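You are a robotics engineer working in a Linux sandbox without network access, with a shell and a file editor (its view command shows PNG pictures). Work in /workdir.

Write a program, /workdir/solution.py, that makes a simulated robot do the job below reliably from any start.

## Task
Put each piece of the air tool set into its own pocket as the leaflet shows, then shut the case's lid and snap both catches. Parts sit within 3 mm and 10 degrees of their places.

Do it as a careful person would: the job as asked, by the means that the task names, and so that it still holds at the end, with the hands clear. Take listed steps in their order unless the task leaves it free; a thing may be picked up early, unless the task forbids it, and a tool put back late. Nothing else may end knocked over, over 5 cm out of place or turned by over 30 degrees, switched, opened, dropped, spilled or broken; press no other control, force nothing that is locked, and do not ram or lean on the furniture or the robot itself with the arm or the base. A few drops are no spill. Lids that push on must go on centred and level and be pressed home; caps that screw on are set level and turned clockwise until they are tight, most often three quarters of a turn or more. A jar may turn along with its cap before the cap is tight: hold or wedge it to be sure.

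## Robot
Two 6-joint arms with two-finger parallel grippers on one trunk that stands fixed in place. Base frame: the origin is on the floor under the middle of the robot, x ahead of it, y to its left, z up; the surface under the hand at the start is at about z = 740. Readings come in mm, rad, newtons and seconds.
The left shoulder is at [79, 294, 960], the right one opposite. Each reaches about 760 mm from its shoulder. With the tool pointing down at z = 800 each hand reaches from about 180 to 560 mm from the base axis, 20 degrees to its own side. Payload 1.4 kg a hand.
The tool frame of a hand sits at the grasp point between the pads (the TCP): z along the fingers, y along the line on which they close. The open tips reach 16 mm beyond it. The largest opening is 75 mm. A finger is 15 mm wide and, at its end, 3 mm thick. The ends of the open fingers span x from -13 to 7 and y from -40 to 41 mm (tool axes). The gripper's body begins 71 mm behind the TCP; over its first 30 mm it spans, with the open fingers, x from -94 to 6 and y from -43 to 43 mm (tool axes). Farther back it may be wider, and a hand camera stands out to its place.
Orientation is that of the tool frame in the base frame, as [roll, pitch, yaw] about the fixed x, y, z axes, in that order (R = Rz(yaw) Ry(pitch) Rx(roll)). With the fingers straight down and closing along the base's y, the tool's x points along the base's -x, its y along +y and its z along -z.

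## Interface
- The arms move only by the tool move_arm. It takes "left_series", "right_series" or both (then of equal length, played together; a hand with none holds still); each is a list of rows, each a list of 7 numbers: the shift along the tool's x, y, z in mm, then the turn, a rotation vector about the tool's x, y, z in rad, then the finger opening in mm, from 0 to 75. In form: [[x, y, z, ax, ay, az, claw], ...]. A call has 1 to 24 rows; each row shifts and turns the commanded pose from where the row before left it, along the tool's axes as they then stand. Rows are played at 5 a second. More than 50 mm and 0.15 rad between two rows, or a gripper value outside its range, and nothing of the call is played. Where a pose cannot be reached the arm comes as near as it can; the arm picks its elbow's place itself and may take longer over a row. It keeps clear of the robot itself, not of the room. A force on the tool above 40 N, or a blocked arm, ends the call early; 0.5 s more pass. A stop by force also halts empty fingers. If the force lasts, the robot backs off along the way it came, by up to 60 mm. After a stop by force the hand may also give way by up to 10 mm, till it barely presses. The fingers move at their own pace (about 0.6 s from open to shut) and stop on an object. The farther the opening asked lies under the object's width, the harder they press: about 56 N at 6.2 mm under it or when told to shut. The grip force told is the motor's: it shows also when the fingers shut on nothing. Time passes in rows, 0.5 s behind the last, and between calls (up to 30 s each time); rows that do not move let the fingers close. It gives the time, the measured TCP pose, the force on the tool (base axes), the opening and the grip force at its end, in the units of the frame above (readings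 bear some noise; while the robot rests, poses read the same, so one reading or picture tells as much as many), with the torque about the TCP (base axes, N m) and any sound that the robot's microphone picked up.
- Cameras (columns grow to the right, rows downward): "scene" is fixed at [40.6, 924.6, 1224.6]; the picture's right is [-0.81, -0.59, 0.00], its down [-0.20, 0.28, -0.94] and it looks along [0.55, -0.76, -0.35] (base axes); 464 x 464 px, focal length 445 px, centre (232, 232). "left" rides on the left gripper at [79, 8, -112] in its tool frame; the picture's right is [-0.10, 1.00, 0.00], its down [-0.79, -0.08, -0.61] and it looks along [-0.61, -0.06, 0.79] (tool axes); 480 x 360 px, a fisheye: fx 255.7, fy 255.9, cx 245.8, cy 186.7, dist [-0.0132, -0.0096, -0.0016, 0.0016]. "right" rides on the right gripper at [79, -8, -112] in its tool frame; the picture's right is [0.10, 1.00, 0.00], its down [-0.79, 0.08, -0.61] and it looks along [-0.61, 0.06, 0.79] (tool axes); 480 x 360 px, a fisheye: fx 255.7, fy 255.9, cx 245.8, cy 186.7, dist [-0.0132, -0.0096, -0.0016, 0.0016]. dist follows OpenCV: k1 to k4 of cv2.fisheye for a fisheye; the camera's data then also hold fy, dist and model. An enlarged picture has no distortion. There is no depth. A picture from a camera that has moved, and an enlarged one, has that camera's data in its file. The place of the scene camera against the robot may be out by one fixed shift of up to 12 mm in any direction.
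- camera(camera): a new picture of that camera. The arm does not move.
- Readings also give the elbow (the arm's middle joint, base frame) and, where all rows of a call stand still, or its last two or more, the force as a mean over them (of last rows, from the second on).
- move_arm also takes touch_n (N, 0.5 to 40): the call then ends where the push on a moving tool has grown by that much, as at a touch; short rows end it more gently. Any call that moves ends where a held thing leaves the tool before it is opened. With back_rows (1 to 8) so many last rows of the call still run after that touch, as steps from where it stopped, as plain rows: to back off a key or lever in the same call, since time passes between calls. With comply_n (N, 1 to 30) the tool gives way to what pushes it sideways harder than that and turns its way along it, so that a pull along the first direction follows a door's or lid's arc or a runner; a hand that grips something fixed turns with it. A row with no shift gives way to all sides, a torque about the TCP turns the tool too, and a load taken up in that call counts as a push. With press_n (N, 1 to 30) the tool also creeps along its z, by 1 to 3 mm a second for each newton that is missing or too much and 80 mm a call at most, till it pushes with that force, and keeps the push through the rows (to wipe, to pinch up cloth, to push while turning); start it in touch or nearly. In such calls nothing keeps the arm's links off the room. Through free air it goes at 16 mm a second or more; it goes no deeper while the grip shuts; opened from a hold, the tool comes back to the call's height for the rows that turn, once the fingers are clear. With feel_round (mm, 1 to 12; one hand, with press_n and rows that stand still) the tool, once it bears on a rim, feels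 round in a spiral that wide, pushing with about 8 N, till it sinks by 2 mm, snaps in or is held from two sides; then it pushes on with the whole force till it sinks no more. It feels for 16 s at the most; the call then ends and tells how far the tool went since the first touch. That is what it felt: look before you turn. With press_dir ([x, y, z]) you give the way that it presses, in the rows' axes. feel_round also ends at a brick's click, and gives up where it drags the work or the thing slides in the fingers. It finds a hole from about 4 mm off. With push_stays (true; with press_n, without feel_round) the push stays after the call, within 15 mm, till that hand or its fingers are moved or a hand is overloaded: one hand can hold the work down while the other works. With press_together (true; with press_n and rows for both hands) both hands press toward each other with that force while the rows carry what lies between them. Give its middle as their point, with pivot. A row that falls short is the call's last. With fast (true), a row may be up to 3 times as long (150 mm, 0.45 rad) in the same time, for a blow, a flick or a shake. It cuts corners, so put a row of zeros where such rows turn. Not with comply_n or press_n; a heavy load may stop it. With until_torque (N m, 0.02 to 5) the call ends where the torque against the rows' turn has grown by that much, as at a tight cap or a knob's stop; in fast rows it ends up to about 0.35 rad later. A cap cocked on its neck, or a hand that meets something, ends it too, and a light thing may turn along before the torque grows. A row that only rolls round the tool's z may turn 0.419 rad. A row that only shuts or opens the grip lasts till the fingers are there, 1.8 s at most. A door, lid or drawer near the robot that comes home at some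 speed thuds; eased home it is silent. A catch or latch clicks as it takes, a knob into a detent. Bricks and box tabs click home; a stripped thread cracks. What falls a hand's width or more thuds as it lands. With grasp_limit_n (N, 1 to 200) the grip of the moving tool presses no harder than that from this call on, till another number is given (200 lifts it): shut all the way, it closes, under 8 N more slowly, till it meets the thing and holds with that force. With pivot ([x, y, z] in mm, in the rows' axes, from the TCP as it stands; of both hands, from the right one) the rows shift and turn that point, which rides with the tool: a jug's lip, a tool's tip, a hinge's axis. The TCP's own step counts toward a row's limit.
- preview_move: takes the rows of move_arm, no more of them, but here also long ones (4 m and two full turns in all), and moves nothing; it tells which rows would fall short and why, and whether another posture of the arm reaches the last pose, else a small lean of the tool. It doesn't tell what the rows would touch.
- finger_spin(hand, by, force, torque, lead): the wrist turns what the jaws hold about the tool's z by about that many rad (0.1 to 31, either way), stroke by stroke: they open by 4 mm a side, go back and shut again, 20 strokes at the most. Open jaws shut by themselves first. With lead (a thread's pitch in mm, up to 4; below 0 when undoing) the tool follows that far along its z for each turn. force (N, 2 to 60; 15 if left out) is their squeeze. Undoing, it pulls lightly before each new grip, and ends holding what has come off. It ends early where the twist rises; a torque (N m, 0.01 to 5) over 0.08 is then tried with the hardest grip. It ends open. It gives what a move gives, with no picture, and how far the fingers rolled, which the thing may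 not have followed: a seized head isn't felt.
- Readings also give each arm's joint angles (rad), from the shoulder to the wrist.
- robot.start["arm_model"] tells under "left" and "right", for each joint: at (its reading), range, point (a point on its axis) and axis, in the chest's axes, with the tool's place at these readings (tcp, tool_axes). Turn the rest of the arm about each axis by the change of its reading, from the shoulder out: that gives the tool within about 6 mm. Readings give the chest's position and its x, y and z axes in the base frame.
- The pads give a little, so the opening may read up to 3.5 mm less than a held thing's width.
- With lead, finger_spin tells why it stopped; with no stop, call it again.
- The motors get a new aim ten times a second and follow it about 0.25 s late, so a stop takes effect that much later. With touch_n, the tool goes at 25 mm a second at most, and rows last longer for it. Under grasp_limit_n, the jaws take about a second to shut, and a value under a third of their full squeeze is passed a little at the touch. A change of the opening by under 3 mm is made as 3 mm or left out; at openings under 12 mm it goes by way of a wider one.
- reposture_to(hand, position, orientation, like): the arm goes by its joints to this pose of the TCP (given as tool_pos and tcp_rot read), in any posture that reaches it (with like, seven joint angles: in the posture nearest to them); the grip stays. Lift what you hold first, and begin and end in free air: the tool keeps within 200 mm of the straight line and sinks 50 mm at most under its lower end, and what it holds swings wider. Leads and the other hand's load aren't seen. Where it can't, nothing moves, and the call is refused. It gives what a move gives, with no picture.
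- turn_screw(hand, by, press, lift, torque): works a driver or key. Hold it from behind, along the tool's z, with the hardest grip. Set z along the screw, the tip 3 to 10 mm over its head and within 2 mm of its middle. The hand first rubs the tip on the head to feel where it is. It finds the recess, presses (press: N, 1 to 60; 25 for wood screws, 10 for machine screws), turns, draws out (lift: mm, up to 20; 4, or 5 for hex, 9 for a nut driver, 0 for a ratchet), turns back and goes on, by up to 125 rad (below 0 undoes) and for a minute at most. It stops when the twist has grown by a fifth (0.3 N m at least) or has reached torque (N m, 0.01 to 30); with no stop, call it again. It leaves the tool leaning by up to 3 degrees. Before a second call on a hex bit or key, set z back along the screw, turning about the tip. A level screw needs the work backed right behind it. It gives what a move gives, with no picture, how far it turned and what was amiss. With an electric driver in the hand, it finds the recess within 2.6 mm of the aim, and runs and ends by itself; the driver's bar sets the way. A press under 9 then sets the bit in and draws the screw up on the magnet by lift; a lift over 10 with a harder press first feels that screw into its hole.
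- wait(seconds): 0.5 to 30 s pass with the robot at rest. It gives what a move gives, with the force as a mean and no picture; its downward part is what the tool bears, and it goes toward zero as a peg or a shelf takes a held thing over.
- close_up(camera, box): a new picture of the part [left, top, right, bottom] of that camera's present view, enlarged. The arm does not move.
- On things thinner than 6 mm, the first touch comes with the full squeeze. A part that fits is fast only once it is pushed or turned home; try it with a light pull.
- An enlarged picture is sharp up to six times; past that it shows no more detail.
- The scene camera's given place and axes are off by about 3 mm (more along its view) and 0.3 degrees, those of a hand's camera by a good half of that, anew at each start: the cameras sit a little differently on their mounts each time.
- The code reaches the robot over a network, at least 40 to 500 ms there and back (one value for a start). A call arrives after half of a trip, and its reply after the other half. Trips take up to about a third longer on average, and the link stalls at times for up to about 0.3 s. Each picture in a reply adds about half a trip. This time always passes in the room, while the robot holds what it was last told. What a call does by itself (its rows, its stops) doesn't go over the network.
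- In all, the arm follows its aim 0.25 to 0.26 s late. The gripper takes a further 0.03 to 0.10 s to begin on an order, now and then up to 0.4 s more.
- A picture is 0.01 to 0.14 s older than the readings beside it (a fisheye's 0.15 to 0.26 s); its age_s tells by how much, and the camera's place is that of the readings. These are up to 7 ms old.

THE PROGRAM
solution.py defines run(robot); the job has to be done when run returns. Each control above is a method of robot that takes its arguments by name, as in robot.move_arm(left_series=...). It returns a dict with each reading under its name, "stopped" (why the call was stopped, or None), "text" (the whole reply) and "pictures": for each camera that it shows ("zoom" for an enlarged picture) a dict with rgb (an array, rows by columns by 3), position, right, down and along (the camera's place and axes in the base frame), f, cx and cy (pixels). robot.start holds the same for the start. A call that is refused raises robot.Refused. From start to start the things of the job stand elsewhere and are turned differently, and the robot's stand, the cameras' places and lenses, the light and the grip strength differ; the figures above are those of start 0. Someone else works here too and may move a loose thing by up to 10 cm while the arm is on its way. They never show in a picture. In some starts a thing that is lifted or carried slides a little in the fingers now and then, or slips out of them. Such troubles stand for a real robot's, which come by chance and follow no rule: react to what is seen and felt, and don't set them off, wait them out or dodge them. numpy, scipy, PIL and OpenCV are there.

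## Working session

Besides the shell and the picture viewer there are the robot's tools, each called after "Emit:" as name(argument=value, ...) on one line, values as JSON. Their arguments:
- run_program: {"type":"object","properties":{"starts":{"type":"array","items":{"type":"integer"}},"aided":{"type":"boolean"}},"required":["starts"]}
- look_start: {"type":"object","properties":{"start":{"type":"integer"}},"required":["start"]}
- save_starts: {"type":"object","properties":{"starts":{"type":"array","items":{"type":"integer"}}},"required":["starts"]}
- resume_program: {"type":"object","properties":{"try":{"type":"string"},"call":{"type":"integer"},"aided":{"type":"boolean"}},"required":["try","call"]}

Start 0 reads:
time: 0.0
left_tool_pos: [342.4, 195.3, 963.3]
left_tcp_rot: [-3.129, 0.003, -3.142]
left_force: [0.9, 0.1, 0.7]
left_torque: [0.0, 0.01, 0.0]
left_finger_gap: 74.9
left_grip_force: 0.2
left_joint angles: [0.305, 0.265, 0.0, 1.59, 1.279, 1.56, 0.305]
left_elbow: [144.9, 273.1, 1215.0]
right_tool_pos: [272.7, -448.6, 960.6]
right_tcp_rot: [-3.134, -0.005, 3.138]
right_force: [-0.8, 0.8, 0.3]
right_torque: [-0.06, 0.01, -0.02]
right_finger_gap: 74.9
right_grip_force: 0.0
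right_joint angles: [-0.52, 0.099, 0.0, 1.799, 1.244, 1.581, -0.517]
right_elbow: [100.1, -323.0, 1223.1]
chest position: [0.0, 0.2, 959.9]
chest axes: [[1.0, 0.0, 0.0], [0.0, 1.0, 0.0], [0.0, 0.0, 1.0]]
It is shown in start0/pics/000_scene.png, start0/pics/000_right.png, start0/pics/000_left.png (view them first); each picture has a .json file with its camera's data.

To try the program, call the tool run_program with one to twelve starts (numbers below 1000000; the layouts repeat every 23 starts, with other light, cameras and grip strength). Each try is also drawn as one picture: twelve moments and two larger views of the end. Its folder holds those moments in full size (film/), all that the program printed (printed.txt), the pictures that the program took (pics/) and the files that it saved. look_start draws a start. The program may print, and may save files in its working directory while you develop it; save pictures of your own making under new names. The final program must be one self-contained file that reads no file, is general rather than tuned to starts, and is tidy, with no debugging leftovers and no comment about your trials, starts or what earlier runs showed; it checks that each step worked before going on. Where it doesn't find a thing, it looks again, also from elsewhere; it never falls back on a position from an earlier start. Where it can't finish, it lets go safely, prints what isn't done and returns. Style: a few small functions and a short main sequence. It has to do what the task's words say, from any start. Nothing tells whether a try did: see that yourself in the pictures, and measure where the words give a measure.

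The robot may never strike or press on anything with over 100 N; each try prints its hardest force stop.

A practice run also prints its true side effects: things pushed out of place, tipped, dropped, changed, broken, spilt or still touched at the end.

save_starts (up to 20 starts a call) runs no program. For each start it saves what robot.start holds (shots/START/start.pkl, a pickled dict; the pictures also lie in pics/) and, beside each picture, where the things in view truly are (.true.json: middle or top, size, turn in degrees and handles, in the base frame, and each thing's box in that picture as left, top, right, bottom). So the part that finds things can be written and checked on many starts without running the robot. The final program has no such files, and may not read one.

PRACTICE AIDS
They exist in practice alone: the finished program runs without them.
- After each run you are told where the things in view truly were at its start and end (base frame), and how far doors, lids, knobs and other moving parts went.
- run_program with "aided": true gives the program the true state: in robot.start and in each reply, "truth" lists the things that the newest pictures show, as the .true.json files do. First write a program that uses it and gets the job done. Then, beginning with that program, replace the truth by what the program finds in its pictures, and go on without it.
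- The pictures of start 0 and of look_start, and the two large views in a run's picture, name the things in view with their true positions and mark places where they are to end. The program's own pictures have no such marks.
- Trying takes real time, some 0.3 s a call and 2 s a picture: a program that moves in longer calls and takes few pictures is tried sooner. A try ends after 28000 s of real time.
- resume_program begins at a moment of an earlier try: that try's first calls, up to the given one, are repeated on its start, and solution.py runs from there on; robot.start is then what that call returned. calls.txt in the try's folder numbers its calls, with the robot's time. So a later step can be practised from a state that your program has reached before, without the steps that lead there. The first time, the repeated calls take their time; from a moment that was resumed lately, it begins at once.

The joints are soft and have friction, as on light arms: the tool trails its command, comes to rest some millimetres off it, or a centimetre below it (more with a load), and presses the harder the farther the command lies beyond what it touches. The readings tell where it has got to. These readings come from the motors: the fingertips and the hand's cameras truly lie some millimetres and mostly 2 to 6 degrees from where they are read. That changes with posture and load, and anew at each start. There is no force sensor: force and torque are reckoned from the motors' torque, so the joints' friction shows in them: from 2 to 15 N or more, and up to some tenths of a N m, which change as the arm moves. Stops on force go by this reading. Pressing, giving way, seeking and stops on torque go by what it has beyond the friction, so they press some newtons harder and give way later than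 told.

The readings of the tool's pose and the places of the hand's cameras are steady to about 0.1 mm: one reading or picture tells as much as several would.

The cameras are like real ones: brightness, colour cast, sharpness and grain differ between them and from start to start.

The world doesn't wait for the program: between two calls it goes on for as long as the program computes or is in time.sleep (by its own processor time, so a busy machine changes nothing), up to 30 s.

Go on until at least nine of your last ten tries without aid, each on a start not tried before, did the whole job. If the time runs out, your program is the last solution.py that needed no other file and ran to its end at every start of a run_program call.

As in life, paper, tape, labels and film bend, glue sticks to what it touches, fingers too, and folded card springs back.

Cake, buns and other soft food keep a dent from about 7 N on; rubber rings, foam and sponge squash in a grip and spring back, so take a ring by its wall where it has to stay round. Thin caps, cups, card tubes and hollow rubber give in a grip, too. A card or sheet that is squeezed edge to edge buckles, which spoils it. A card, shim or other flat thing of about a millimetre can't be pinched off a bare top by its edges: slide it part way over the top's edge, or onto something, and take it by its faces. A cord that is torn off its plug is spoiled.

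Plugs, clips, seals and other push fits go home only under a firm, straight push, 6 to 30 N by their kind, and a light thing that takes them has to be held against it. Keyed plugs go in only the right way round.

```bash
cd /workdir; ls -laR . | head -50; cat start0/pics/*.json; nproc; free -g; python3 -c "import numpy, scipy, cv2, PIL; print(numpy.__version__, scipy.__version__, cv2.__version__, PIL.__version__)"; pip list 2>/dev/null
```

```text
.:
total 16
drwxr-xr-x  4 agent agent 4096 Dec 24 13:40 .
drwxr-xr-x 22 root  root  4096 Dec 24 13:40 ..
drwxr-xr-x  2 agent agent 4096 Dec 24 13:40 pics
drwxr-xr-x  3 agent agent 4096 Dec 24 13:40 start0

./pics:
total 8
drwxr-xr-x 2 agent agent 4096 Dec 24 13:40 .
drwxr-xr-x 4 agent agent 4096 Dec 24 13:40 ..

./start0:
total 12
drwxr-xr-x 3 agent agent 4096 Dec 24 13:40 .
drwxr-xr-x 4 agent agent 4096 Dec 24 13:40 ..
drwxr-xr-x 2 agent agent 4096 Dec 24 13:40 pics

./start0/pics:
total 904
drwxr-xr-x 2 agent agent   4096 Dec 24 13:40 .
drwxr-xr-x 3 agent agent   4096 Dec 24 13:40 ..
-rw-r--r-- 1 agent agent    273 Jan  1  1970 000_left.json
-rw-r--r-- 1 agent agent 257806 Jan  1  1970 000_left.png
-rw-r--r-- 1 agent agent    275 Jan  1  1970 000_right.json
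-rw-r--r-- 1 agent agent 291406 Jan  1  1970 000_right.png
-rw-r--r-- 1 agent agent    195 Jan  1  1970 000_scene.json
-rw-r--r-- 1 agent agent 352131 Jan  1  1970 000_scene.png
{"position": [262.7, 204.4, 1075.3], "right": [0.0975, 0.9951, -0.0111], "down": [0.7841, -0.07, 0.6167], "along": [0.6129, -0.0689, -0.7871], "f": 255.7, "cx": 245.8, "cy": 186.7, "fy": 255.9, "dist": [-0.0132, -0.0096, -0.0016, 0.0016], "model": "fisheye", "age_s": 0.24}{"position": [194.9, -455.9, 1073.7], "right": [-0.094, 0.9955, -0.0069], "down": [0.7905, 0.0788, 0.6074], "along": [0.6052, 0.0516, -0.7944], "f": 255.7, "cx": 245.8, "cy": 186.7, "fy": 255.9, "dist": [-0.0132, -0.0096, -0.0016, 0.0016], "model": "fisheye", "age_s": 0.189}{"position": [40.6, 924.6, 1224.6], "right": [-0.8081, -0.5891, 0.0], "down": [-0.2039, 0.2797, -0.9382], "along": [0.5527, -0.7581, -0.3461], "f": 444.7, "cx": 232.0, "cy": 232.0, "age_s": 0.05}2
               total        used        free      shared  buff/cache   available
Mem:               3           0           3           0           0           3
Swap:              0           0           0
2.3.5 1.16.1 4.12.0 12.3.0
```

View /workdir/start0/pics/000_scene.png

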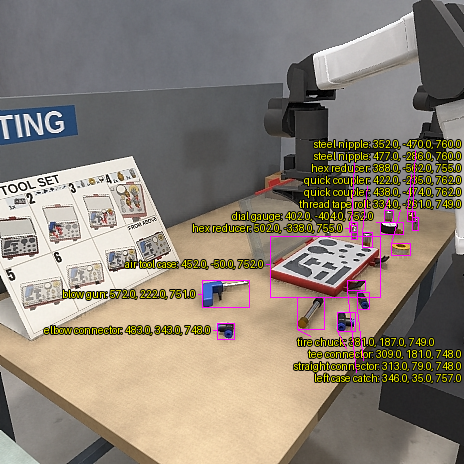

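View /workdir/start0/pics/000_right.png

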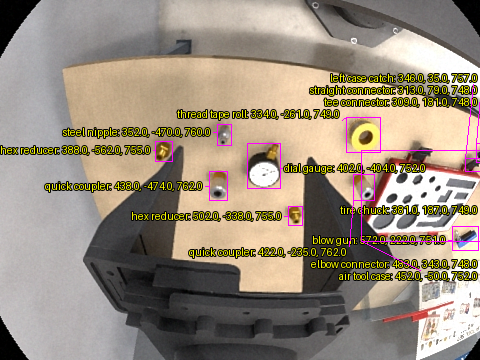

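View /workdir/start0/pics/000_left.png

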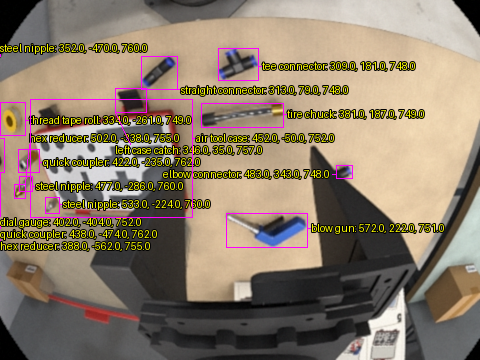

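Emit:
save_starts(starts=[0,1,2,3,4,5,6,7,8,9,10,11])

```text
shots/0: start.pkl, pics/000_scene.true.json, pics/000_right.true.json, pics/000_left.true.json
shots/1: start.pkl, pics/000_scene.true.json, pics/000_right.true.json, pics/000_left.true.json
shots/2: start.pkl, pics/000_scene.true.json, pics/000_right.true.json, pics/000_left.true.json
shots/3: start.pkl, pics/000_scene.true.json, pics/000_right.true.json, pics/000_left.true.json
shots/4: start.pkl, pics/000_scene.true.json, pics/000_right.true.json, pics/000_left.true.json
shots/5: start.pkl, pics/000_scene.true.json, pics/000_right.true.json, pics/000_left.true.json
shots/6: start.pkl, pics/000_scene.true.json, pics/000_right.true.json, pics/000_left.true.json
shots/7: start.pkl, pics/000_scene.true.json, pics/000_right.true.json, pics/000_left.true.json
shots/8: start.pkl, pics/000_scene.true.json, pics/000_right.true.json, pics/000_left.true.json
shots/9: start.pkl, pics/000_scene.true.json, pics/000_right.true.json, pics/000_left.true.json
shots/10: start.pkl, pics/000_scene.true.json, pics/000_right.true.json, pics/000_left.true.json
shots/11: start.pkl, pics/000_scene.true.json, pics/000_right.true.json, pics/000_left.true.json
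```

Emit:
look_start(start=1)

```text
time: 0.0
left_tool_pos: [304.6, 252.4, 1002.1]
left_tcp_rot: [3.134, 0.003, 3.142]
left_force: [0.1, 0.2, 0.5]
left_torque: [-0.01, -0.02, -0.03]
left_finger_gap: 75.2
left_grip_force: 0.0
left_joint angles: [0.168, 0.079, 0.0, 1.656, 1.405, 1.578, 0.168]
left_elbow: [99.9, 292.9, 1223.1]
right_tool_pos: [296.1, -417.0, 961.8]
right_tcp_rot: [-3.127, -0.002, 3.135]
right_force: [-0.2, -0.1, 0.9]
right_torque: [-0.01, 0.01, -0.01]
right_finger_gap: 75.2
right_grip_force: 0.0
right_joint angles: [-0.389, 0.119, 0.0, 1.772, 1.248, 1.583, -0.382]
right_elbow: [108.1, -320.1, 1222.0]
chest position: [-0.0, -0.0, 960.0]
chest axes: [[1.0, 0.0, 0.0], [0.0, 1.0, 0.0], [0.0, 0.0, 1.0]]
pictures: runs/002_start1/pics/000_scene.png, runs/002_start1/pics/000_right.png, runs/002_start1/pics/000_left.png
```

```bash
cd /workdir; ls -R shots/0 runs; cat shots/0/pics/000_scene.true.json; echo; cat shots/0/pics/000_left.true.json; echo; python3 -c "
import pickle
d=pickle.load(open('shots/0/start.pkl','rb'))
for k,v in d.items():
    if k=='pictures':
        for c,p in v.items(): print(c,{a:(b if a!='rgb' else b.shape) for a,b in p.items()})
    else: print(k,repr(v))
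"
```

```text
runs:
002_start1

runs/002_start1:
pics

runs/002_start1/pics:
000_left.json
000_left.png
000_right.json
000_right.png
000_scene.json
000_scene.png

shots/0:
pics
start.pkl

shots/0/pics:
000_left.json
000_left.png
000_left.true.json
000_right.json
000_right.png
000_right.true.json
000_scene.json
000_scene.png
000_scene.true.json
{"time_s": 0.0, "things": [{"name": "blow gun", "centre": [572.0, 222.0, 751.0], "size": [125.0, 76.0, 22.0], "yaw": -126.0, "tilt": 0, "foot_top_z": [740.0, 762.0], "box": [202, 280, 249, 307]}, {"name": "dial gauge", "centre": [402.0, -404.0, 752.0], "size": [50.0, 71.0, 24.0], "yaw": -106.0, "tilt": 0, "foot_top_z": [740.0, 764.0], "box": [380, 222, 403, 234]}, {"name": "thread tape roll", "centre": [334.0, -261.0, 749.0], "size": [48.0, 48.0, 18.0], "yaw": 45.0, "tilt": 0, "foot_top_z": [740.0, 758.0], "box": [391, 243, 410, 255]}, {"name": "tire chuck", "centre": [381.0, 187.0, 749.0], "size": [109.0, 18.0, 18.0], "yaw": -83.0, "tilt": 9, "foot_top_z": [739.0, 760.0], "box": [297, 297, 324, 329]}, {"name": "quick coupler", "centre": [438.0, -474.0, 762.0], "size": [25.0, 25.0, 44.0], "yaw": -139.0, "tilt": 0, "foot_top_z": [740.0, 784.0], "box": [384, 210, 393, 222]}, {"name": "hex reducer", "centre": [502.0, -338.0, 755.0], "size": [21.0, 24.0, 30.0], "yaw": -112.0, "tilt": 0, "foot_top_z": [740.0, 770.0], "box": [349, 222, 357, 232]}, {"name": "quick coupler", "centre": [422.0, -235.0, 762.0], "size": [25.0, 25.0, 44.0], "yaw": 79.0, "tilt": 0, "foot_top_z": [740.0, 784.0], "box": [362, 232, 372, 247]}, {"name": "hex reducer", "centre": [388.0, -562.0, 755.0], "size": [21.0, 24.0, 30.0], "yaw": -29.0, "tilt": 0, "foot_top_z": [740.0, 770.0], "box": [407, 211, 415, 221]}, {"name": "steel nipple", "centre": [533.0, -224.0, 760.0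], "size": [16.0, 19.0, 41.0], "yaw": 174.0, "tilt": 0, "foot_top_z": [740.0, 781.0]}, {"name": "steel nipple", "centre": [477.0, -286.0, 760.0], "size": [16.0, 19.0, 41.0], "yaw": 15.0, "tilt": 0, "foot_top_z": [740.0, 781.0], "box": [351, 225, 357, 239]}, {"name": "steel nipple", "centre": [352.0, -470.0, 760.0], "size": [16.0, 19.0, 41.0], "yaw": -169.0, "tilt": 0, "foot_top_z": [740.0, 781.0], "box": [412, 217, 418, 230]}, {"name": "tee connector", "centre": [309.0, 181.0, 748.0], "size": [48.0, 33.0, 17.0], "yaw": -68.0, "tilt": 0, "foot_top_z": [740.0, 757.0], "box": [337, 312, 355, 331]}, {"name": "elbow connector", "centre": [483.0, 343.0, 748.0], "size": [32.0, 32.0, 17.0], "yaw": 121.0, "tilt": 0, "foot_top_z": [740.0, 757.0], "box": [217, 323, 234, 339]}, {"name": "straight connector", "centre": [313.0, 79.0, 748.0], "size": [48.0, 17.0, 17.0], "yaw": 123.0, "tilt": 0, "foot_top_z": [740.0, 757.0], "box": [357, 292, 369, 309]}, {"name": "left case catch", "centre": [346.0, 35.0, 757.0], "handles": [[335.0, 35.0, 763.0]], "moves": "turns", "axis": [0.0, -1.0, 0.0], "pivot": [360.0, 35.0, 749.0], "now": 60.0, "shut_open": [0.0, 60.0], "box": [347, 280, 365, 290]}, {"name": "air tool case", "centre": [452.0, -50.0, 752.0], "size": [284.0, 193.0, 24.0], "yaw": -90.0, "tilt": 0, "foot_top_z": [740.0, 764.0], "box": [270, 236, 380, 297]}]}
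{"time_s": 0.0, "things": [{"name": "blow gun", "centre": [572.0, 222.0, 751.0], "size": [125.0, 76.0, 22.0], "yaw": -126.0, "tilt": 0, "foot_top_z": [740.0, 762.0], "box": [226, 213, 307, 247]}, {"name": "dial gauge", "centre": [402.0, -404.0, 752.0], "size": [50.0, 71.0, 24.0], "yaw": -106.0, "tilt": 0, "foot_top_z": [740.0, 764.0], "box": [-16, 138, 4, 172]}, {"name": "thread tape roll", "centre": [334.0, -261.0, 749.0], "size": [48.0, 48.0, 18.0], "yaw": 45.0, "tilt": 0, "foot_top_z": [740.0, 758.0], "box": [0, 102, 25, 135]}, {"name": "tire chuck", "centre": [381.0, 187.0, 749.0], "size": [109.0, 18.0, 18.0], "yaw": -83.0, "tilt": 9, "foot_top_z": [739.0, 760.0], "box": [201, 103, 283, 127]}, {"name": "quick coupler", "centre": [438.0, -474.0, 762.0], "size": [25.0, 25.0, 44.0], "yaw": -139.0, "tilt": 0, "foot_top_z": [740.0, 784.0], "box": [-24, 164, -9, 181]}, {"name": "hex reducer", "centre": [502.0, -338.0, 755.0], "size": [21.0, 24.0, 30.0], "yaw": -112.0, "tilt": 0, "foot_top_z": [740.0, 770.0], "box": [14, 184, 25, 198]}, {"name": "quick coupler", "centre": [422.0, -235.0, 762.0], "size": [25.0, 25.0, 44.0], "yaw": 79.0, "tilt": 0, "foot_top_z": [740.0, 784.0], "box": [18, 149, 39, 172]}, {"name": "hex reducer", "centre": [388.0, -562.0, 755.0], "size": [21.0, 24.0, 30.0], "yaw": -29.0, "tilt": 0, "foot_top_z": [740.0, 770.0], "box": [-34, 150, -27, 162]}, {"name": "steel nipple", "centre": [533.0, -224.0, 760.0], "size": [16.0, 19.0, 41.0], "yaw": 174.0, "tilt": 0, "foot_top_z": [740.0, 781.0], "box": [45, 197, 59, 213]}, {"name": "steel nipple", "centre": [477.0, -286.0, 760.0], "size": [16.0, 19.0, 41.0], "yaw": 15.0, "tilt": 0, "foot_top_z": [740.0, 781.0], "box": [19, 176, 32, 191]}, {"name": "steel nipple", "centre": [352.0, -470.0, 760.0], "size": [16.0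, 19.0, 41.0], "yaw": -169.0, "tilt": 0, "foot_top_z": [740.0, 781.0], "box": [-33, 135, -20, 149]}, {"name": "tee connector", "centre": [309.0, 181.0, 748.0], "size": [48.0, 33.0, 17.0], "yaw": -68.0, "tilt": 0, "foot_top_z": [740.0, 757.0], "box": [218, 48, 258, 80]}, {"name": "elbow connector", "centre": [483.0, 343.0, 748.0], "size": [32.0, 32.0, 17.0], "yaw": 121.0, "tilt": 0, "foot_top_z": [740.0, 757.0], "box": [336, 165, 352, 178]}, {"name": "straight connector", "centre": [313.0, 79.0, 748.0], "size": [48.0, 17.0, 17.0], "yaw": 123.0, "tilt": 0, "foot_top_z": [740.0, 757.0], "box": [141, 56, 177, 89]}, {"name": "left case catch", "centre": [346.0, 35.0, 757.0], "handles": [[335.0, 35.0, 763.0]], "moves": "turns", "axis": [0.0, -1.0, 0.0], "pivot": [360.0, 35.0, 749.0], "now": 60.0, "shut_open": [0.0, 60.0], "box": [115, 88, 146, 112]}, {"name": "air tool case", "centre": [452.0, -50.0, 752.0], "size": [284.0, 193.0, 24.0], "yaw": -90.0, "tilt": 0, "foot_top_z": [740.0, 764.0], "box": [30, 99, 192, 217]}]}
stopped None
text 'time: 0.0\nleft_tool_pos: [342.4, 195.3, 963.3]\nleft_tcp_rot: [-3.129, 0.003, -3.142]\nleft_force: [0.9, 0.1, 0.7]\nleft_torque: [0.0, 0.01, 0.0]\nleft_finger_gap: 74.9\nleft_grip_force: 0.2\nleft_joint angles: [0.305, 0.265, 0.0, 1.59, 1.279, 1.56, 0.305]\nleft_elbow: [144.9, 273.1, 1215.0]\nright_tool_pos: [272.7, -448.6, 960.6]\nright_tcp_rot: [-3.134, -0.005, 3.138]\nright_force: [-0.8, 0.8, 0.3]\nright_torque: [-0.06, 0.01, -0.02]\nright_finger_gap: 74.9\nright_grip_force: 0.0\nright_joint angles: [-0.52, 0.099, 0.0, 1.799, 1.244, 1.581, -0.517]\nright_elbow: [100.1, -323.0, 1223.1]\nchest position: [0.0, 0.2, 959.9]\nchest axes: [[1.0, 0.0, 0.0], [0.0, 1.0, 0.0], [0.0, 0.0, 1.0]]'
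time 0.0
left_tool_pos [342.4, 195.3, 963.3]
left_tcp_rot [-3.129, 0.003, -3.142]
left_force [0.9, 0.1, 0.7]
left_torque [0.0, 0.01, 0.0]
left_finger_gap 74.9
left_grip_force 0.2
left_joint angles [0.305, 0.265, 0.0, 1.59, 1.279, 1.56, 0.305]
left_elbow [144.9, 273.1, 1215.0]
right_tool_pos [272.7, -448.6, 960.6]
right_tcp_rot [-3.134, -0.005, 3.138]
right_force [-0.8, 0.8, 0.3]
right_torque [-0.06, 0.01, -0.02]
right_finger_gap 74.9
right_grip_force 0.0
right_joint angles [-0.52, 0.099, 0.0, 1.799, 1.244, 1.581, -0.517]
right_elbow [100.1, -323.0, 1223.1]
chest position [0.0, 0.2, 959.9]
chest axes [[1.0, 0.0, 0.0], [0.0, 1.0, 0.0], [0.0, 0.0, 1.0]]
scene {'position': array([  40.6,  924.6, 1224.6]), 'right': array([-0.8081, -0.5891,  0.    ]), 'down': array([-0.2039,  0.2797, -0.9382]), 'along': array([ 0.5527, -0.7581, -0.3461]), 'f': 444.7, 'cx': 232.0, 'cy': 232.0, 'age_s': 0.05, 'rgb': (464, 464, 3)}
right {'position': array([ 194.9, -455.9, 1073.7]), 'right': array([-0.094 ,  0.9955, -0.0069]), 'down': array([0.7905, 0.0788, 0.6074]), 'along': array([ 0.6052,  0.0516, -0.7944]), 'f': 255.7, 'cx': 245.8, 'cy': 186.7, 'fy': 255.9, 'dist': array([-0.0132, -0.0096, -0.0016,  0.0016]), 'model': 'fisheye', 'age_s': 0.189, 'rgb': (360, 480, 3)}
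left {'position': array([ 262.7,  204.4, 1075.3]), 'right': array([ 0.0975,  0.9951, -0.0111]), 'down': array([ 0.7841, -0.07  ,  0.6167]), 'along': array([ 0.6129, -0.0689, -0.7871]), 'f': 255.7, 'cx': 245.8, 'cy': 186.7, 'fy': 255.9, 'dist': array([-0.0132, -0.0096, -0.0016,  0.0016]), 'model': 'fisheye', 'age_s': 0.24, 'rgb': (360, 480, 3)}
arm_model {'left': {'at': [0.30473, 0.26494, 0.0, 1.58999, 1.27898, 1.5605, 0.30456], 'range': [[-2.58309, 3.01942], [-1.53589, 2.05949], [0.0, 0.0], [0.03491, 3.05433], [-1.53589, 1.53589], [0.03491, 3.10669], [-2.05949, 2.05949]], 'point': [[60.0, 300.0, -40.9], [79.1, 294.0, 0.0], [79.1, 294.0, 0.0], [145.0, 273.2, 254.8], [385.4, 197.6, 243.7], [423.6, 185.6, 170.0], [386.1, 197.0, 134.4]], 'axis': [[0.0, 0.0, -1.0], [0.3001, 0.9539, 0.0], [0.0, 0.0, 0.0], [0.3001, 0.9539, 0.0], [0.3001, 0.9539, 0.0], [0.9539, -0.3001, 0.0076], [-0.0042, 0.0121, 0.9999]], 'slides': [False, False, False, False, False, False, False], 'tcp': [342.6, 195.5, 3.2], 'tool_axes': [[-1.0, 0.0002, -0.0042], [0.0002, 0.9999, -0.0121], [0.0042, -0.0121, -0.9999]]}, 'right': {'at': [-0.51958, 0.09879, 0.0, 1.79978, 1.24407, 1.5804, -0.51609], 'range': [[-2.58309, 3.01942], [-1.53589, 2.05949], [0.0, 0.0], [0.03491, 3.05433], [-1.53589, 1.53589], [0.03491, 3.10669], [-2.05949, 2.05949]], 'point': [[60.0, -300.0, -40.9], [77.4, -309.9, 0.0], [77.4, -309.9, 0.0], [100.0, -322.8, 262.7], [318.1, -447.6, 240.6], [352.3, -467.2, 166.6], [317.8, -447.8, 131.3]], 'axis': [[0.0, 0.0, 1.0], [0.4965, 0.8681, 0.0], [0.0, 0.0, 0.0], [0.4965, 0.8681, 0.0], [0.4965, 0.8681, 0.0], [-0.8681, 0.4965, 0.0012], [-0.0059, -0.0077, -1.0]], 'slides': [False, False, False, False, False, False, False], 'tcp': [273.0, -448.7, 0.6], 'tool_axes': [[-1.0, 0.0034, 0.0058], [0.0034, 1.0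, -0.0078], [-0.0059, -0.0077, -1.0]]}}
```

View /workdir/runs/002_start1/pics/000_scene.png

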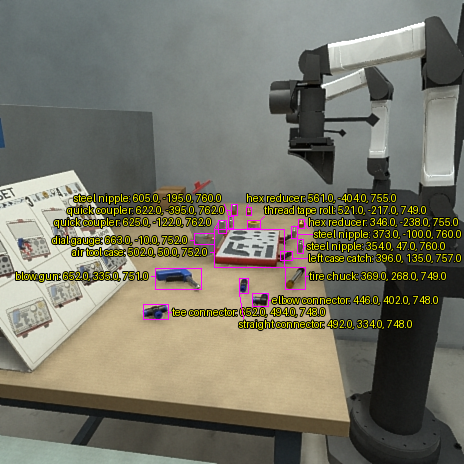

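```bash
cd /workdir; mkdir -p tmp; python3 -c "
import pickle, numpy as np, cv2
rows=[]
for s in range(4):
    d=pickle.load(open(f'shots/{s}/start.pkl','rb'))
    p=d['pictures']
    a=cv2.resize(p['scene']['rgb'],(360,360))
    rows.append(np.hstack([a,p['right']['rgb'],p['left']['rgb']]))
cv2.imwrite('tmp/a.png',np.vstack(rows)[...,::-1])
"
cat > tmp/truth.py <<'E'
import json,sys,glob
for s in sys.argv[1:]:
    th={}
    for f in glob.glob(f'shots/{s}/pics/*.true.json'):
        for t in json.load(open(f))['things']:
            th[(t['name'],tuple(t['centre']))]=t
    print('start',s,len(th))
    for k in sorted(th):
        t=th[k]; print('   ',t['name'],t['centre'],t.get('size'),t.get('yaw'),t.get('tilt'),t.get('foot_top_z'),{a:b for a,b in t.items() if a not in ('name','centre','size','yaw','tilt','foot_top_z','box')} or '')
E
python3 tmp/truth.py 0 1 2 3
```

```text
start 0 16
    air tool case [452.0, -50.0, 752.0] [284.0, 193.0, 24.0] -90.0 0 [740.0, 764.0] 
    blow gun [572.0, 222.0, 751.0] [125.0, 76.0, 22.0] -126.0 0 [740.0, 762.0] 
    dial gauge [402.0, -404.0, 752.0] [50.0, 71.0, 24.0] -106.0 0 [740.0, 764.0] 
    elbow connector [483.0, 343.0, 748.0] [32.0, 32.0, 17.0] 121.0 0 [740.0, 757.0] 
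    hex reducer [388.0, -562.0, 755.0] [21.0, 24.0, 30.0] -29.0 0 [740.0, 770.0] 
    hex reducer [502.0, -338.0, 755.0] [21.0, 24.0, 30.0] -112.0 0 [740.0, 770.0] 
    left case catch [346.0, 35.0, 757.0] None None None None {'handles': [[335.0, 35.0, 763.0]], 'moves': 'turns', 'axis': [0.0, -1.0, 0.0], 'pivot': [360.0, 35.0, 749.0], 'now': 60.0, 'shut_open': [0.0, 60.0]}
    quick coupler [422.0, -235.0, 762.0] [25.0, 25.0, 44.0] 79.0 0 [740.0, 784.0] 
    quick coupler [438.0, -474.0, 762.0] [25.0, 25.0, 44.0] -139.0 0 [740.0, 784.0] 
    steel nipple [352.0, -470.0, 760.0] [16.0, 19.0, 41.0] -169.0 0 [740.0, 781.0] 
    steel nipple [477.0, -286.0, 760.0] [16.0, 19.0, 41.0] 15.0 0 [740.0, 781.0] 
    steel nipple [533.0, -224.0, 760.0] [16.0, 19.0, 41.0] 174.0 0 [740.0, 781.0] 
    straight connector [313.0, 79.0, 748.0] [48.0, 17.0, 17.0] 123.0 0 [740.0, 757.0] 
    tee connector [309.0, 181.0, 748.0] [48.0, 33.0, 17.0] -68.0 0 [740.0, 757.0] 
    thread tape roll [334.0, -261.0, 749.0] [48.0, 48.0, 18.0] 45.0 0 [740.0, 758.0] 
    tire chuck [381.0, 187.0, 749.0] [109.0, 18.0, 18.0] -83.0 9 [739.0, 760.0] 
start 1 16
    air tool case [502.0, 50.0, 752.0] [284.0, 193.0, 24.0] -90.0 0 [740.0, 764.0] 
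    blow gun [652.0, 335.0, 751.0] [125.0, 76.0, 22.0] 128.0 0 [740.0, 762.0] 
    dial gauge [663.0, -10.0, 752.0] [50.0, 71.0, 24.0] -78.0 0 [740.0, 764.0] 
    elbow connector [446.0, 402.0, 748.0] [32.0, 32.0, 17.0] -1.0 0 [740.0, 757.0] 
    hex reducer [346.0, -238.0, 755.0] [21.0, 24.0, 30.0] 37.0 0 [740.0, 770.0] 
    hex reducer [561.0, -404.0, 755.0] [21.0, 24.0, 30.0] -12.0 0 [740.0, 770.0] 
    left case catch [396.0, 135.0, 757.0] None None None None {'handles': [[385.0, 135.0, 763.0]], 'moves': 'turns', 'axis': [0.0, -1.0, 0.0], 'pivot': [410.0, 135.0, 749.0], 'now': 60.0, 'shut_open': [0.0, 60.0]}
    quick coupler [622.0, -395.0, 762.0] [25.0, 25.0, 44.0] -26.0 0 [740.0, 784.0] 
    quick coupler [625.0, -122.0, 762.0] [25.0, 25.0, 44.0] 101.0 0 [740.0, 784.0] 
    steel nipple [354.0, 47.0, 760.0] [16.0, 19.0, 41.0] 75.0 0 [740.0, 781.0] 
    steel nipple [373.0, -100.0, 760.0] [16.0, 19.0, 41.0] -105.0 0 [740.0, 781.0] 
    steel nipple [605.0, -195.0, 760.0] [16.0, 19.0, 41.0] -5.0 0 [740.0, 781.0] 
    straight connector [492.0, 334.0, 748.0] [48.0, 17.0, 17.0] -88.0 0 [740.0, 757.0] 
    tee connector [652.0, 494.0, 748.0] [48.0, 33.0, 17.0] -143.0 0 [740.0, 757.0] 
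    thread tape roll [521.0, -217.0, 749.0] [48.0, 48.0, 18.0] -163.0 0 [740.0, 758.0] 
    tire chuck [369.0, 268.0, 749.0] [109.0, 18.0, 18.0] -107.0 9 [739.0, 760.0] 
start 2 16
    air tool case [452.0, 50.0, 752.0] [284.0, 193.0, 24.0] -90.0 0 [740.0, 764.0] 
    blow gun [603.0, 461.0, 751.0] [125.0, 76.0, 22.0] 141.0 0 [740.0, 762.0] 
    dial gauge [568.0, -377.0, 752.0] [50.0, 71.0, 24.0] 159.0 0 [740.0, 764.0] 
    elbow connector [485.0, 242.0, 748.0] [32.0, 32.0, 17.0] 23.0 0 [740.0, 757.0] 
    hex reducer [484.0, -181.0, 755.0] [21.0, 24.0, 30.0] 173.0 0 [740.0, 770.0] 
    hex reducer [633.0, -204.0, 755.0] [21.0, 24.0, 30.0] 2.0 0 [740.0, 770.0] 
    left case catch [346.0, 135.0, 757.0] None None None None {'handles': [[335.0, 135.0, 763.0]], 'moves': 'turns', 'axis': [0.0, -1.0, 0.0], 'pivot': [360.0, 135.0, 749.0], 'now': 60.0, 'shut_open': [0.0, 60.0]}
    quick coupler [299.0, -193.0, 762.0] [25.0, 25.0, 44.0] 98.0 0 [740.0, 784.0] 
    quick coupler [380.0, -245.0, 762.0] [25.0, 25.0, 44.0] 111.0 0 [740.0, 784.0] 
    steel nipple [327.0, -139.0, 760.0] [16.0, 19.0, 41.0] 19.0 0 [740.0, 781.0] 
    steel nipple [394.0, -154.0, 760.0] [16.0, 19.0, 41.0] -4.0 0 [740.0, 781.0] 
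    steel nipple [711.0, 31.0, 760.0] [16.0, 19.0, 41.0] 146.0 0 [740.0, 781.0] 
    straight connector [374.0, 312.0, 748.0] [48.0, 17.0, 17.0] -39.0 0 [740.0, 757.0] 
    tee connector [297.0, 154.0, 748.0] [48.0, 33.0, 17.0] -61.0 0 [740.0, 757.0] 
    thread tape roll [324.0, -355.0, 749.0] [48.0, 48.0, 18.0] -89.0 0 [740.0, 758.0] 
    tire chuck [466.0, 396.0, 749.0] [109.0, 18.0, 18.0] -103.0 9 [739.0, 760.0] 
start 3 16
    air tool case [452.0, 0.0, 752.0] [284.0, 193.0, 24.0] -90.0 0 [740.0, 764.0] 
    blow gun [587.0, 433.0, 751.0] [125.0, 76.0, 22.0] 73.0 0 [740.0, 762.0] 
    dial gauge [532.0, -502.0, 752.0] [50.0, 71.0, 24.0] 69.0 0 [740.0, 764.0] 
    elbow connector [343.0, 274.0, 748.0] [32.0, 32.0, 17.0] -101.0 0 [740.0, 757.0] 
    hex reducer [295.0, -235.0, 755.0] [21.0, 24.0, 30.0] 32.0 0 [740.0, 770.0] 
    hex reducer [515.0, -302.0, 755.0] [21.0, 24.0, 30.0] 20.0 0 [740.0, 770.0] 
    left case catch [346.0, 85.0, 757.0] None None None None {'handles': [[335.0, 85.0, 763.0]], 'moves': 'turns', 'axis': [0.0, -1.0, 0.0], 'pivot': [360.0, 85.0, 749.0], 'now': 60.0, 'shut_open': [0.0, 60.0]}
    quick coupler [561.0, -339.0, 762.0] [25.0, 25.0, 44.0] 75.0 0 [740.0, 784.0] 
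    quick coupler [598.0, -196.0, 762.0] [25.0, 25.0, 44.0] -28.0 0 [740.0, 784.0] 
    steel nipple [307.0, -481.0, 760.0] [16.0, 19.0, 41.0] -85.0 0 [740.0, 781.0] 
    steel nipple [433.0, -281.0, 760.0] [16.0, 19.0, 41.0] -90.0 0 [740.0, 781.0] 
    steel nipple [614.0, -84.0, 760.0] [16.0, 19.0, 41.0] 102.0 0 [740.0, 781.0] 
    straight connector [314.0, 140.0, 748.0] [48.0, 17.0, 17.0] -168.0 0 [740.0, 757.0] 
    tee connector [464.0, 368.0, 748.0] [48.0, 33.0, 17.0] -61.0 0 [740.0, 757.0] 
    thread tape roll [599.0, -269.0, 749.0] [48.0, 48.0, 18.0] -98.0 0 [740.0, 758.0] 
    tire chuck [404.0, 255.0, 749.0] [109.0, 18.0, 18.0] -105.0 9 [739.0, 760.0] 
```

View /workdir/tmp/a.png

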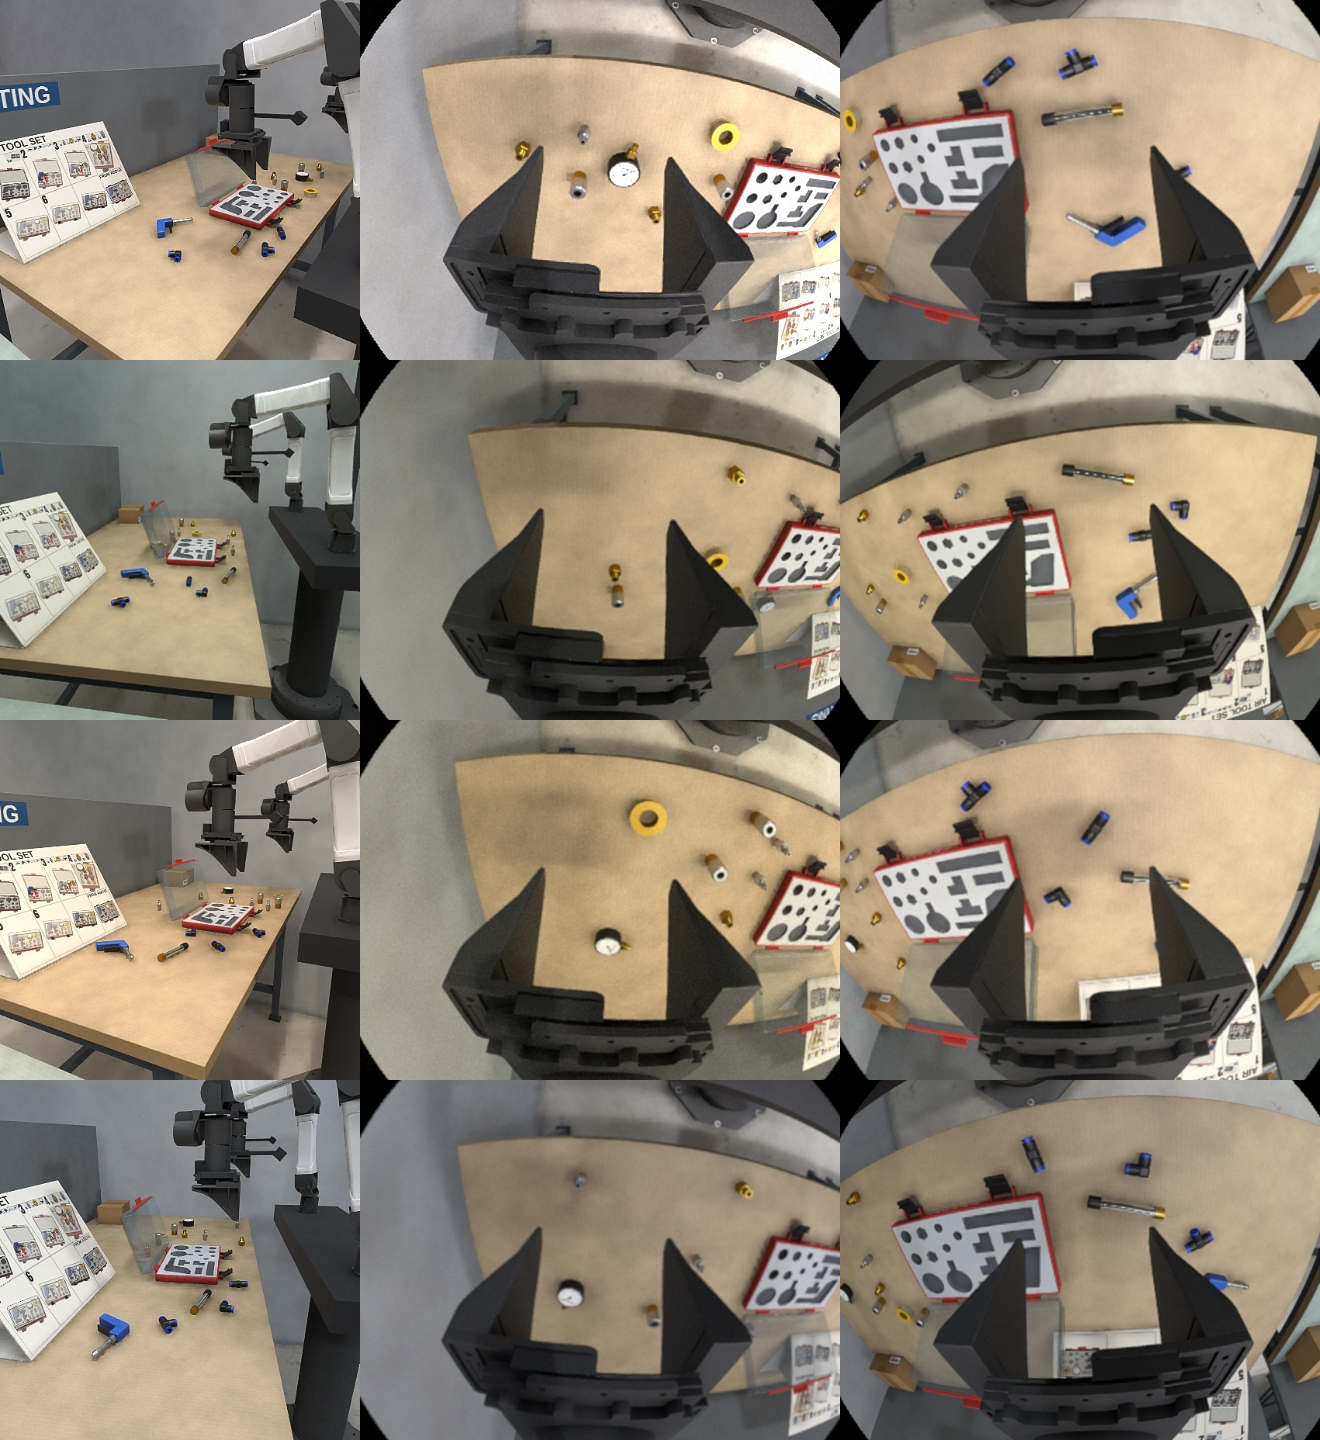

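Emit:
save_starts(starts=[12,13,14,15,16,17,18,19,20,21,22,23,46])

```text
shots/12: start.pkl, pics/000_scene.true.json, pics/000_right.true.json, pics/000_left.true.json
shots/13: start.pkl, pics/000_scene.true.json, pics/000_right.true.json, pics/000_left.true.json
shots/14: start.pkl, pics/000_scene.true.json, pics/000_right.true.json, pics/000_left.true.json
shots/15: start.pkl, pics/000_scene.true.json, pics/000_right.true.json, pics/000_left.true.json
shots/16: start.pkl, pics/000_scene.true.json, pics/000_right.true.json, pics/000_left.true.json
shots/17: start.pkl, pics/000_scene.true.json, pics/000_right.true.json, pics/000_left.true.json
shots/18: start.pkl, pics/000_scene.true.json, pics/000_right.true.json, pics/000_left.true.json
shots/19: start.pkl, pics/000_scene.true.json, pics/000_right.true.json, pics/000_left.true.json
shots/20: start.pkl, pics/000_scene.true.json, pics/000_right.true.json, pics/000_left.true.json
shots/21: start.pkl, pics/000_scene.true.json, pics/000_right.true.json, pics/000_left.true.json
shots/22: start.pkl, pics/000_scene.true.json, pics/000_right.true.json, pics/000_left.true.json
shots/23: start.pkl, pics/000_scene.true.json, pics/000_right.true.json, pics/000_left.true.json
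shots/46: start.pkl, pics/000_scene.true.json, pics/000_right.true.json, pics/000_left.true.json
```

```bash
cd /workdir; cat > solution.py <<'E'
import numpy as np
def run(robot):
    for box in ([0,150,180,330],[0,150,90,240],[70,150,160,240],[0,230,100,330],[80,210,180,310],[230,160,400,330],[290,220,390,320]):
        r=robot.close_up(camera="scene",box=box)
        p=r["pictures"]["zoom"]
        print({k:(v if k!='rgb' else v.shape) for k,v in p.items()})
        print(r["text"])
    for box in ([30,90,190,230],[200,30,300,130],[220,190,320,270]):
        r=robot.close_up(camera="left",box=box)
        p=r["pictures"]["zoom"]
        print({k:(v if k!='rgb' else v.shape) for k,v in p.items()})
    r=robot.close_up(camera="right",box=[150,110,310,230])
    r=robot.move_arm(left_series=[[0,0,0,0,0,0,75]])
    print(r["text"], r.keys(), r["pictures"].keys())
    r=robot.camera(camera="left")
    print(r["text"], r.keys(), r["pictures"].keys())
    r=robot.preview_move(left_series=[[0,0,100,0,0,0,75],[-300,0,0,0,0,0,75]])
    print(r)
    print([a for a in dir(robot) if not a.startswith('_')])
E
```

```text
(no output)
```

Emit:
run_program(starts=[0])

```text
start 0: the program ran to its end; ended at 3 s after 14 calls; force stops 0; side effects: none; picture: runs/004_start0/film.png
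truly, at the start (base frame, mm): blow gun middle [572.0, 222.0, 751.0], turned -126.0 degrees; dial gauge middle [402.0, -404.0, 752.0], turned -106.0 degrees; thread tape roll middle [334.0, -261.0, 749.0], turned 45.0 degrees; tire chuck middle [381.0, 187.0, 749.0], turned -83.0 degrees; quick coupler middle [438.0, -474.0, 762.0], turned -139.0 degrees; hex reducer middle [502.0, -338.0, 755.0], turned -112.0 degrees; quick coupler middle [422.0, -235.0, 762.0], turned 79.0 degrees; hex reducer middle [388.0, -562.0, 755.0], turned -29.0 degrees; steel nipple middle [533.0, -224.0, 760.0], turned 174.0 degrees; steel nipple middle [477.0, -286.0, 760.0], turned 15.0 degrees; steel nipple middle [352.0, -470.0, 760.0], turned -169.0 degrees; tee connector middle [309.0, 181.0, 748.0], turned -68.0 degrees; elbow connector middle [483.0, 343.0, 748.0], turned 121.0 degrees; straight connector middle [313.0, 79.0, 748.0], turned 123.0 degrees; left case catch middle [346.0, 35.0, 757.0], turned to 60.0 degrees (shut 0.0, open 60.0); air tool case middle [452.0, -50.0, 752.0], turned -90.0 degrees
truly, at the end (base frame, mm): blow gun middle [572.0, 222.0, 751.0], turned -126.0 degrees; dial gauge middle [402.0, -404.0, 752.0], turned -106.0 degrees; thread tape roll middle [334.0, -261.0, 749.0], turned 45.0 degrees; tire chuck middle [381.0, 187.0, 749.0], turned -83.0 degrees; quick coupler middle [438.0, -474.0, 762.0], turned -139.0 degrees; hex reducer middle [502.0, -338.0, 755.0], turned -112.0 degrees; quick coupler middle [422.0, -235.0, 762.0], turned 79.0 degrees; hex reducer middle [388.0, -562.0, 755.0], turned -29.0 degrees; steel nipple middle [533.0, -224.0, 760.0], turned 174.0 degrees; steel nipple middle [477.0, -286.0, 760.0], turned 15.0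 degrees; steel nipple middle [352.0, -470.0, 760.0], turned -169.0 degrees; tee connector middle [309.0, 181.0, 748.0], turned -68.0 degrees; elbow connector middle [483.0, 343.0, 748.0], turned 121.0 degrees; straight connector middle [313.0, 79.0, 748.0], turned 123.0 degrees; left case catch middle [346.0, 35.0, 757.0], turned to 60.0 degrees (shut 0.0, open 60.0); air tool case middle [452.0, -50.0, 752.0], turned -90.0 degrees
truly, parts that move: left case catch turns from 0 (shut) to 60 (open) degrees: 60 at the start, 60 to 60 on the way, 60 at the end
5, 1075.3]), 'right': array([ 0.0968,  0.9952, -0.0113]), 'down': array([ 0.7841, -0.0693,  0.6168]), 'along': array([ 0.613 , -0.0686, -0.7871]), 'f': 463.9, 'cx': 583.1, 'cy': 315.9, 'age_s': 0.225, 'rgb': (480, 480, 3)}
{'position': array([ 262.8,  204.5, 1075.3]), 'right': array([ 0.0968,  0.9952, -0.0113]), 'down': array([ 0.7841, -0.0693,  0.6168]), 'along': array([ 0.613 , -0.0686, -0.7871]), 'f': 965.7, 'cx': 220.5, 'cy': 697.4, 'age_s': 0.242, 'rgb': (480, 480, 3)}
{'position': array([ 262.8,  204.5, 1075.3]), 'right': array([ 0.0968,  0.9952, -0.0113]), 'down': array([ 0.7841, -0.0693,  0.6168]), 'along': array([ 0.613 , -0.0686, -0.7871]), 'f': 1152.7, 'cx': 121.0, 'cy': 31.3, 'age_s': 0.238, 'rgb': (480, 480, 3)}
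time: 2.3
left_tool_pos: [342.5, 195.4, 963.3]
left_tcp_rot: [-3.129, 0.003, -3.142]
left_force: [-0.6, -0.8, 0.3]
left_mean force: [-0.16, 0.02, -0.3]
left_torque: [0.05, 0.0, 0.0]
left_finger_gap: 74.9
left_grip_force: 0.1
left_joint angles: [0.304, 0.265, 0.0, 1.59, 1.279, 1.56, 0.305]
left_elbow: [144.9, 273.1, 1215.0]
right_tool_pos: [272.8, -448.6, 960.6]
right_tcp_rot: [-3.133, -0.005, 3.138]
right_force: [-0.1, -0.4, -0.7]
right_mean force: [0.15, 0.09, -0.13]
right_torque: [0.02, 0.01, -0.02]
right_finger_gap: 74.9
right_grip_force: 0.0
right_joint angles: [-0.52, 0.099, 0.0, 1.799, 1.244, 1.581, -0.517]
right_elbow: [100.1, -323.0, 1223.1]
left joints allow a turn about the tool's z of: [2.443, -1.745]
chest position: [0.0, 0.2, 959.9]
chest axes: [[1.0, 0.0, 0.0], [0.0, 1.0, 0.0], [0.0, 0.0, 1.0]] dict_keys(['stopped', 'text', 'time', 'left_tool_pos', 'left_tcp_rot', 'left_force', 'left_mean force', 'left_torque', 'left_finger_gap', 'left_grip_force', 'left_joint angles', 'left_elbow', 'right_tool_pos', 'right_tcp_rot', 'right_force', 'right_mean force', 'right_torque', 'right_finger_gap', 'right_grip_force', 'right_joint angles', 'right_elbow', "left joints allow a turn about the tool's z of", 'chest position', 'chest axes', 'pictures']) dict_keys([])
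taken dict_keys(['stopped', 'text', 'taken', 'pictures']) dict_keys(['left'])
{'stopped': None, 'text': 'left hand would fall short: row 2 (row 2: joint 4 at its end (1 is at the shoulder); short by 120.0 mm and 0.0 rad; no clear posture reaches the last pose from here)', 'left hand would fall short': 'row 2 (row 2: joint 4 at its end (1 is at the shoulder); short by 120.0 mm and 0.0 rad; no clear posture reaches the last pose from here)', 'pictures': {}}
['Refused', 'start']
```

```bash
cd /workdir; ls -R runs/004_start0; cat runs/004_start0/calls.txt; head -c 1500 runs/004_start0/printed.txt; cat > tmp/mont.py <<'E'
import sys,cv2,numpy as np
out=sys.argv[1]; n=int(sys.argv[2]); sc=float(sys.argv[3]); fs=sys.argv[4:]
ims=[cv2.imread(f) for f in fs]
H=max(i.shape[0] for i in ims); W=max(i.shape[1] for i in ims)
rows=(len(ims)+n-1)//n
M=np.zeros((rows*H,n*W,3),np.uint8)
for k,i in enumerate(ims):
    i=i.copy(); cv2.putText(i,fs[k].split('/')[-1][:-4],(3,14),0,0.5,(0,255,255),1)
    M[k//n*H:k//n*H+i.shape[0],k%n*W:k%n*W+i.shape[1]]=i
if sc!=1: M=cv2.resize(M,None,fx=sc,fy=sc,interpolation=cv2.INTER_AREA if sc<1 else cv2.INTER_CUBIC)
cv2.imwrite(out,M)
E
python3 tmp/mont.py tmp/a.png 3 1 $(ls runs/004_start0/pics/*zoom*.png)
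```

```text
runs/004_start0:
calls.txt
film
film.png
pics
printed.txt
solution.py

runs/004_start0/film:
00_0s.png
01_0s.png
02_0s.png
03_0s.png
04_0s.png
05_0s.png
06_3s.png
07_3s.png
08_3s.png
09_3s.png
10_3s.png
11_3s.png

runs/004_start0/pics:
000_left.json
000_left.png
000_right.json
000_right.png
000_scene.json
000_scene.png
001_zoom.json
001_zoom.png
002_zoom.json
002_zoom.png
003_zoom.json
003_zoom.png
004_zoom.json
004_zoom.png
005_zoom.json
005_zoom.png
006_zoom.json
006_zoom.png
007_zoom.json
007_zoom.png
008_zoom.json
008_zoom.png
009_zoom.json
009_zoom.png
010_zoom.json
010_zoom.png
011_zoom.json
011_zoom.png
013_left.json
013_left.png
1 0.1 s close_up
2 0.2 s close_up
3 0.3 s close_up
4 0.5 s close_up
5 0.6 s close_up
6 0.8 s close_up
7 0.9 s close_up
8 1.0 s close_up
9 1.2 s close_up
10 1.3 s close_up
11 1.4 s close_up
12 2.3 s move_arm
13 2.4 s camera
14 2.5 s preview_move
{'position': array([  40.6,  924.6, 1224.6]), 'right': array([-0.8081, -0.5891,  0.    ]), 'down': array([-0.2039,  0.2797, -0.9382]), 'along': array([ 0.5527, -0.7581, -0.3461]), 'f': 1146.4, 'cx': 598.0, 'cy': 211.4, 'age_s': 0.05, 'rgb': (464, 464, 3)}
2.58 times; it has an f, cx and cy of its own
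{'position': array([  40.6,  924.6, 1224.6]), 'right': array([-0.8081, -0.5891,  0.    ]), 'down': array([-0.2039,  0.2797, -0.9382]), 'along': array([ 0.5527, -0.7581, -0.3461]), 'f': 2292.8, 'cx': 1196.1, 'cy': 422.8, 'age_s': 0.036, 'rgb': (464, 464, 3)}
5.16 times; it has an f, cx and cy of its own
{'position': array([  40.6,  924.6, 1224.6]), 'right': array([-0.8081, -0.5891,  0.    ]), 'down': array([-0.2039,  0.2797, -0.9382]), 'along': array([ 0.5527, -0.7581, -0.3461]), 'f': 2292.8, 'cx': 835.2, 'cy': 422.8, 'age_s': 0.033, 'rgb': (464, 464, 3)}
5.16 times; it has an f, cx and cy of its own
{'position': array([  40.6,  924.6, 1224.6]), 'right': array([-0.8081, -0.5891,  0.    ]), 'down': array([-0.2039,  0.2797, -0.9382]), 'along': array([ 0.5527, -0.7581, -0.3461]), 'f': 2063.6, 'cx': 1076.5, 'cy': 9.3, 'age_s': 0.039, 'rgb': (464, 464, 3)}
4.64 times; it has an f, cx and cy of its own
{'position': array([  40.6,  924.6, 1224.6]), 'right': array([-0.8081, -0.5891,  0.    ]), 'down': array([-0.2039,  0.2797, -0.9382]), 'along': array([ 0.5527, -0.7581, -0.3461]), 'f': 2063.6, 'cx': 705.3, 'cy': 102.1, 'age_s': 0.026, 'rgb': (464, 464, 3)}
4.64 times; it has an f, cx and 
```

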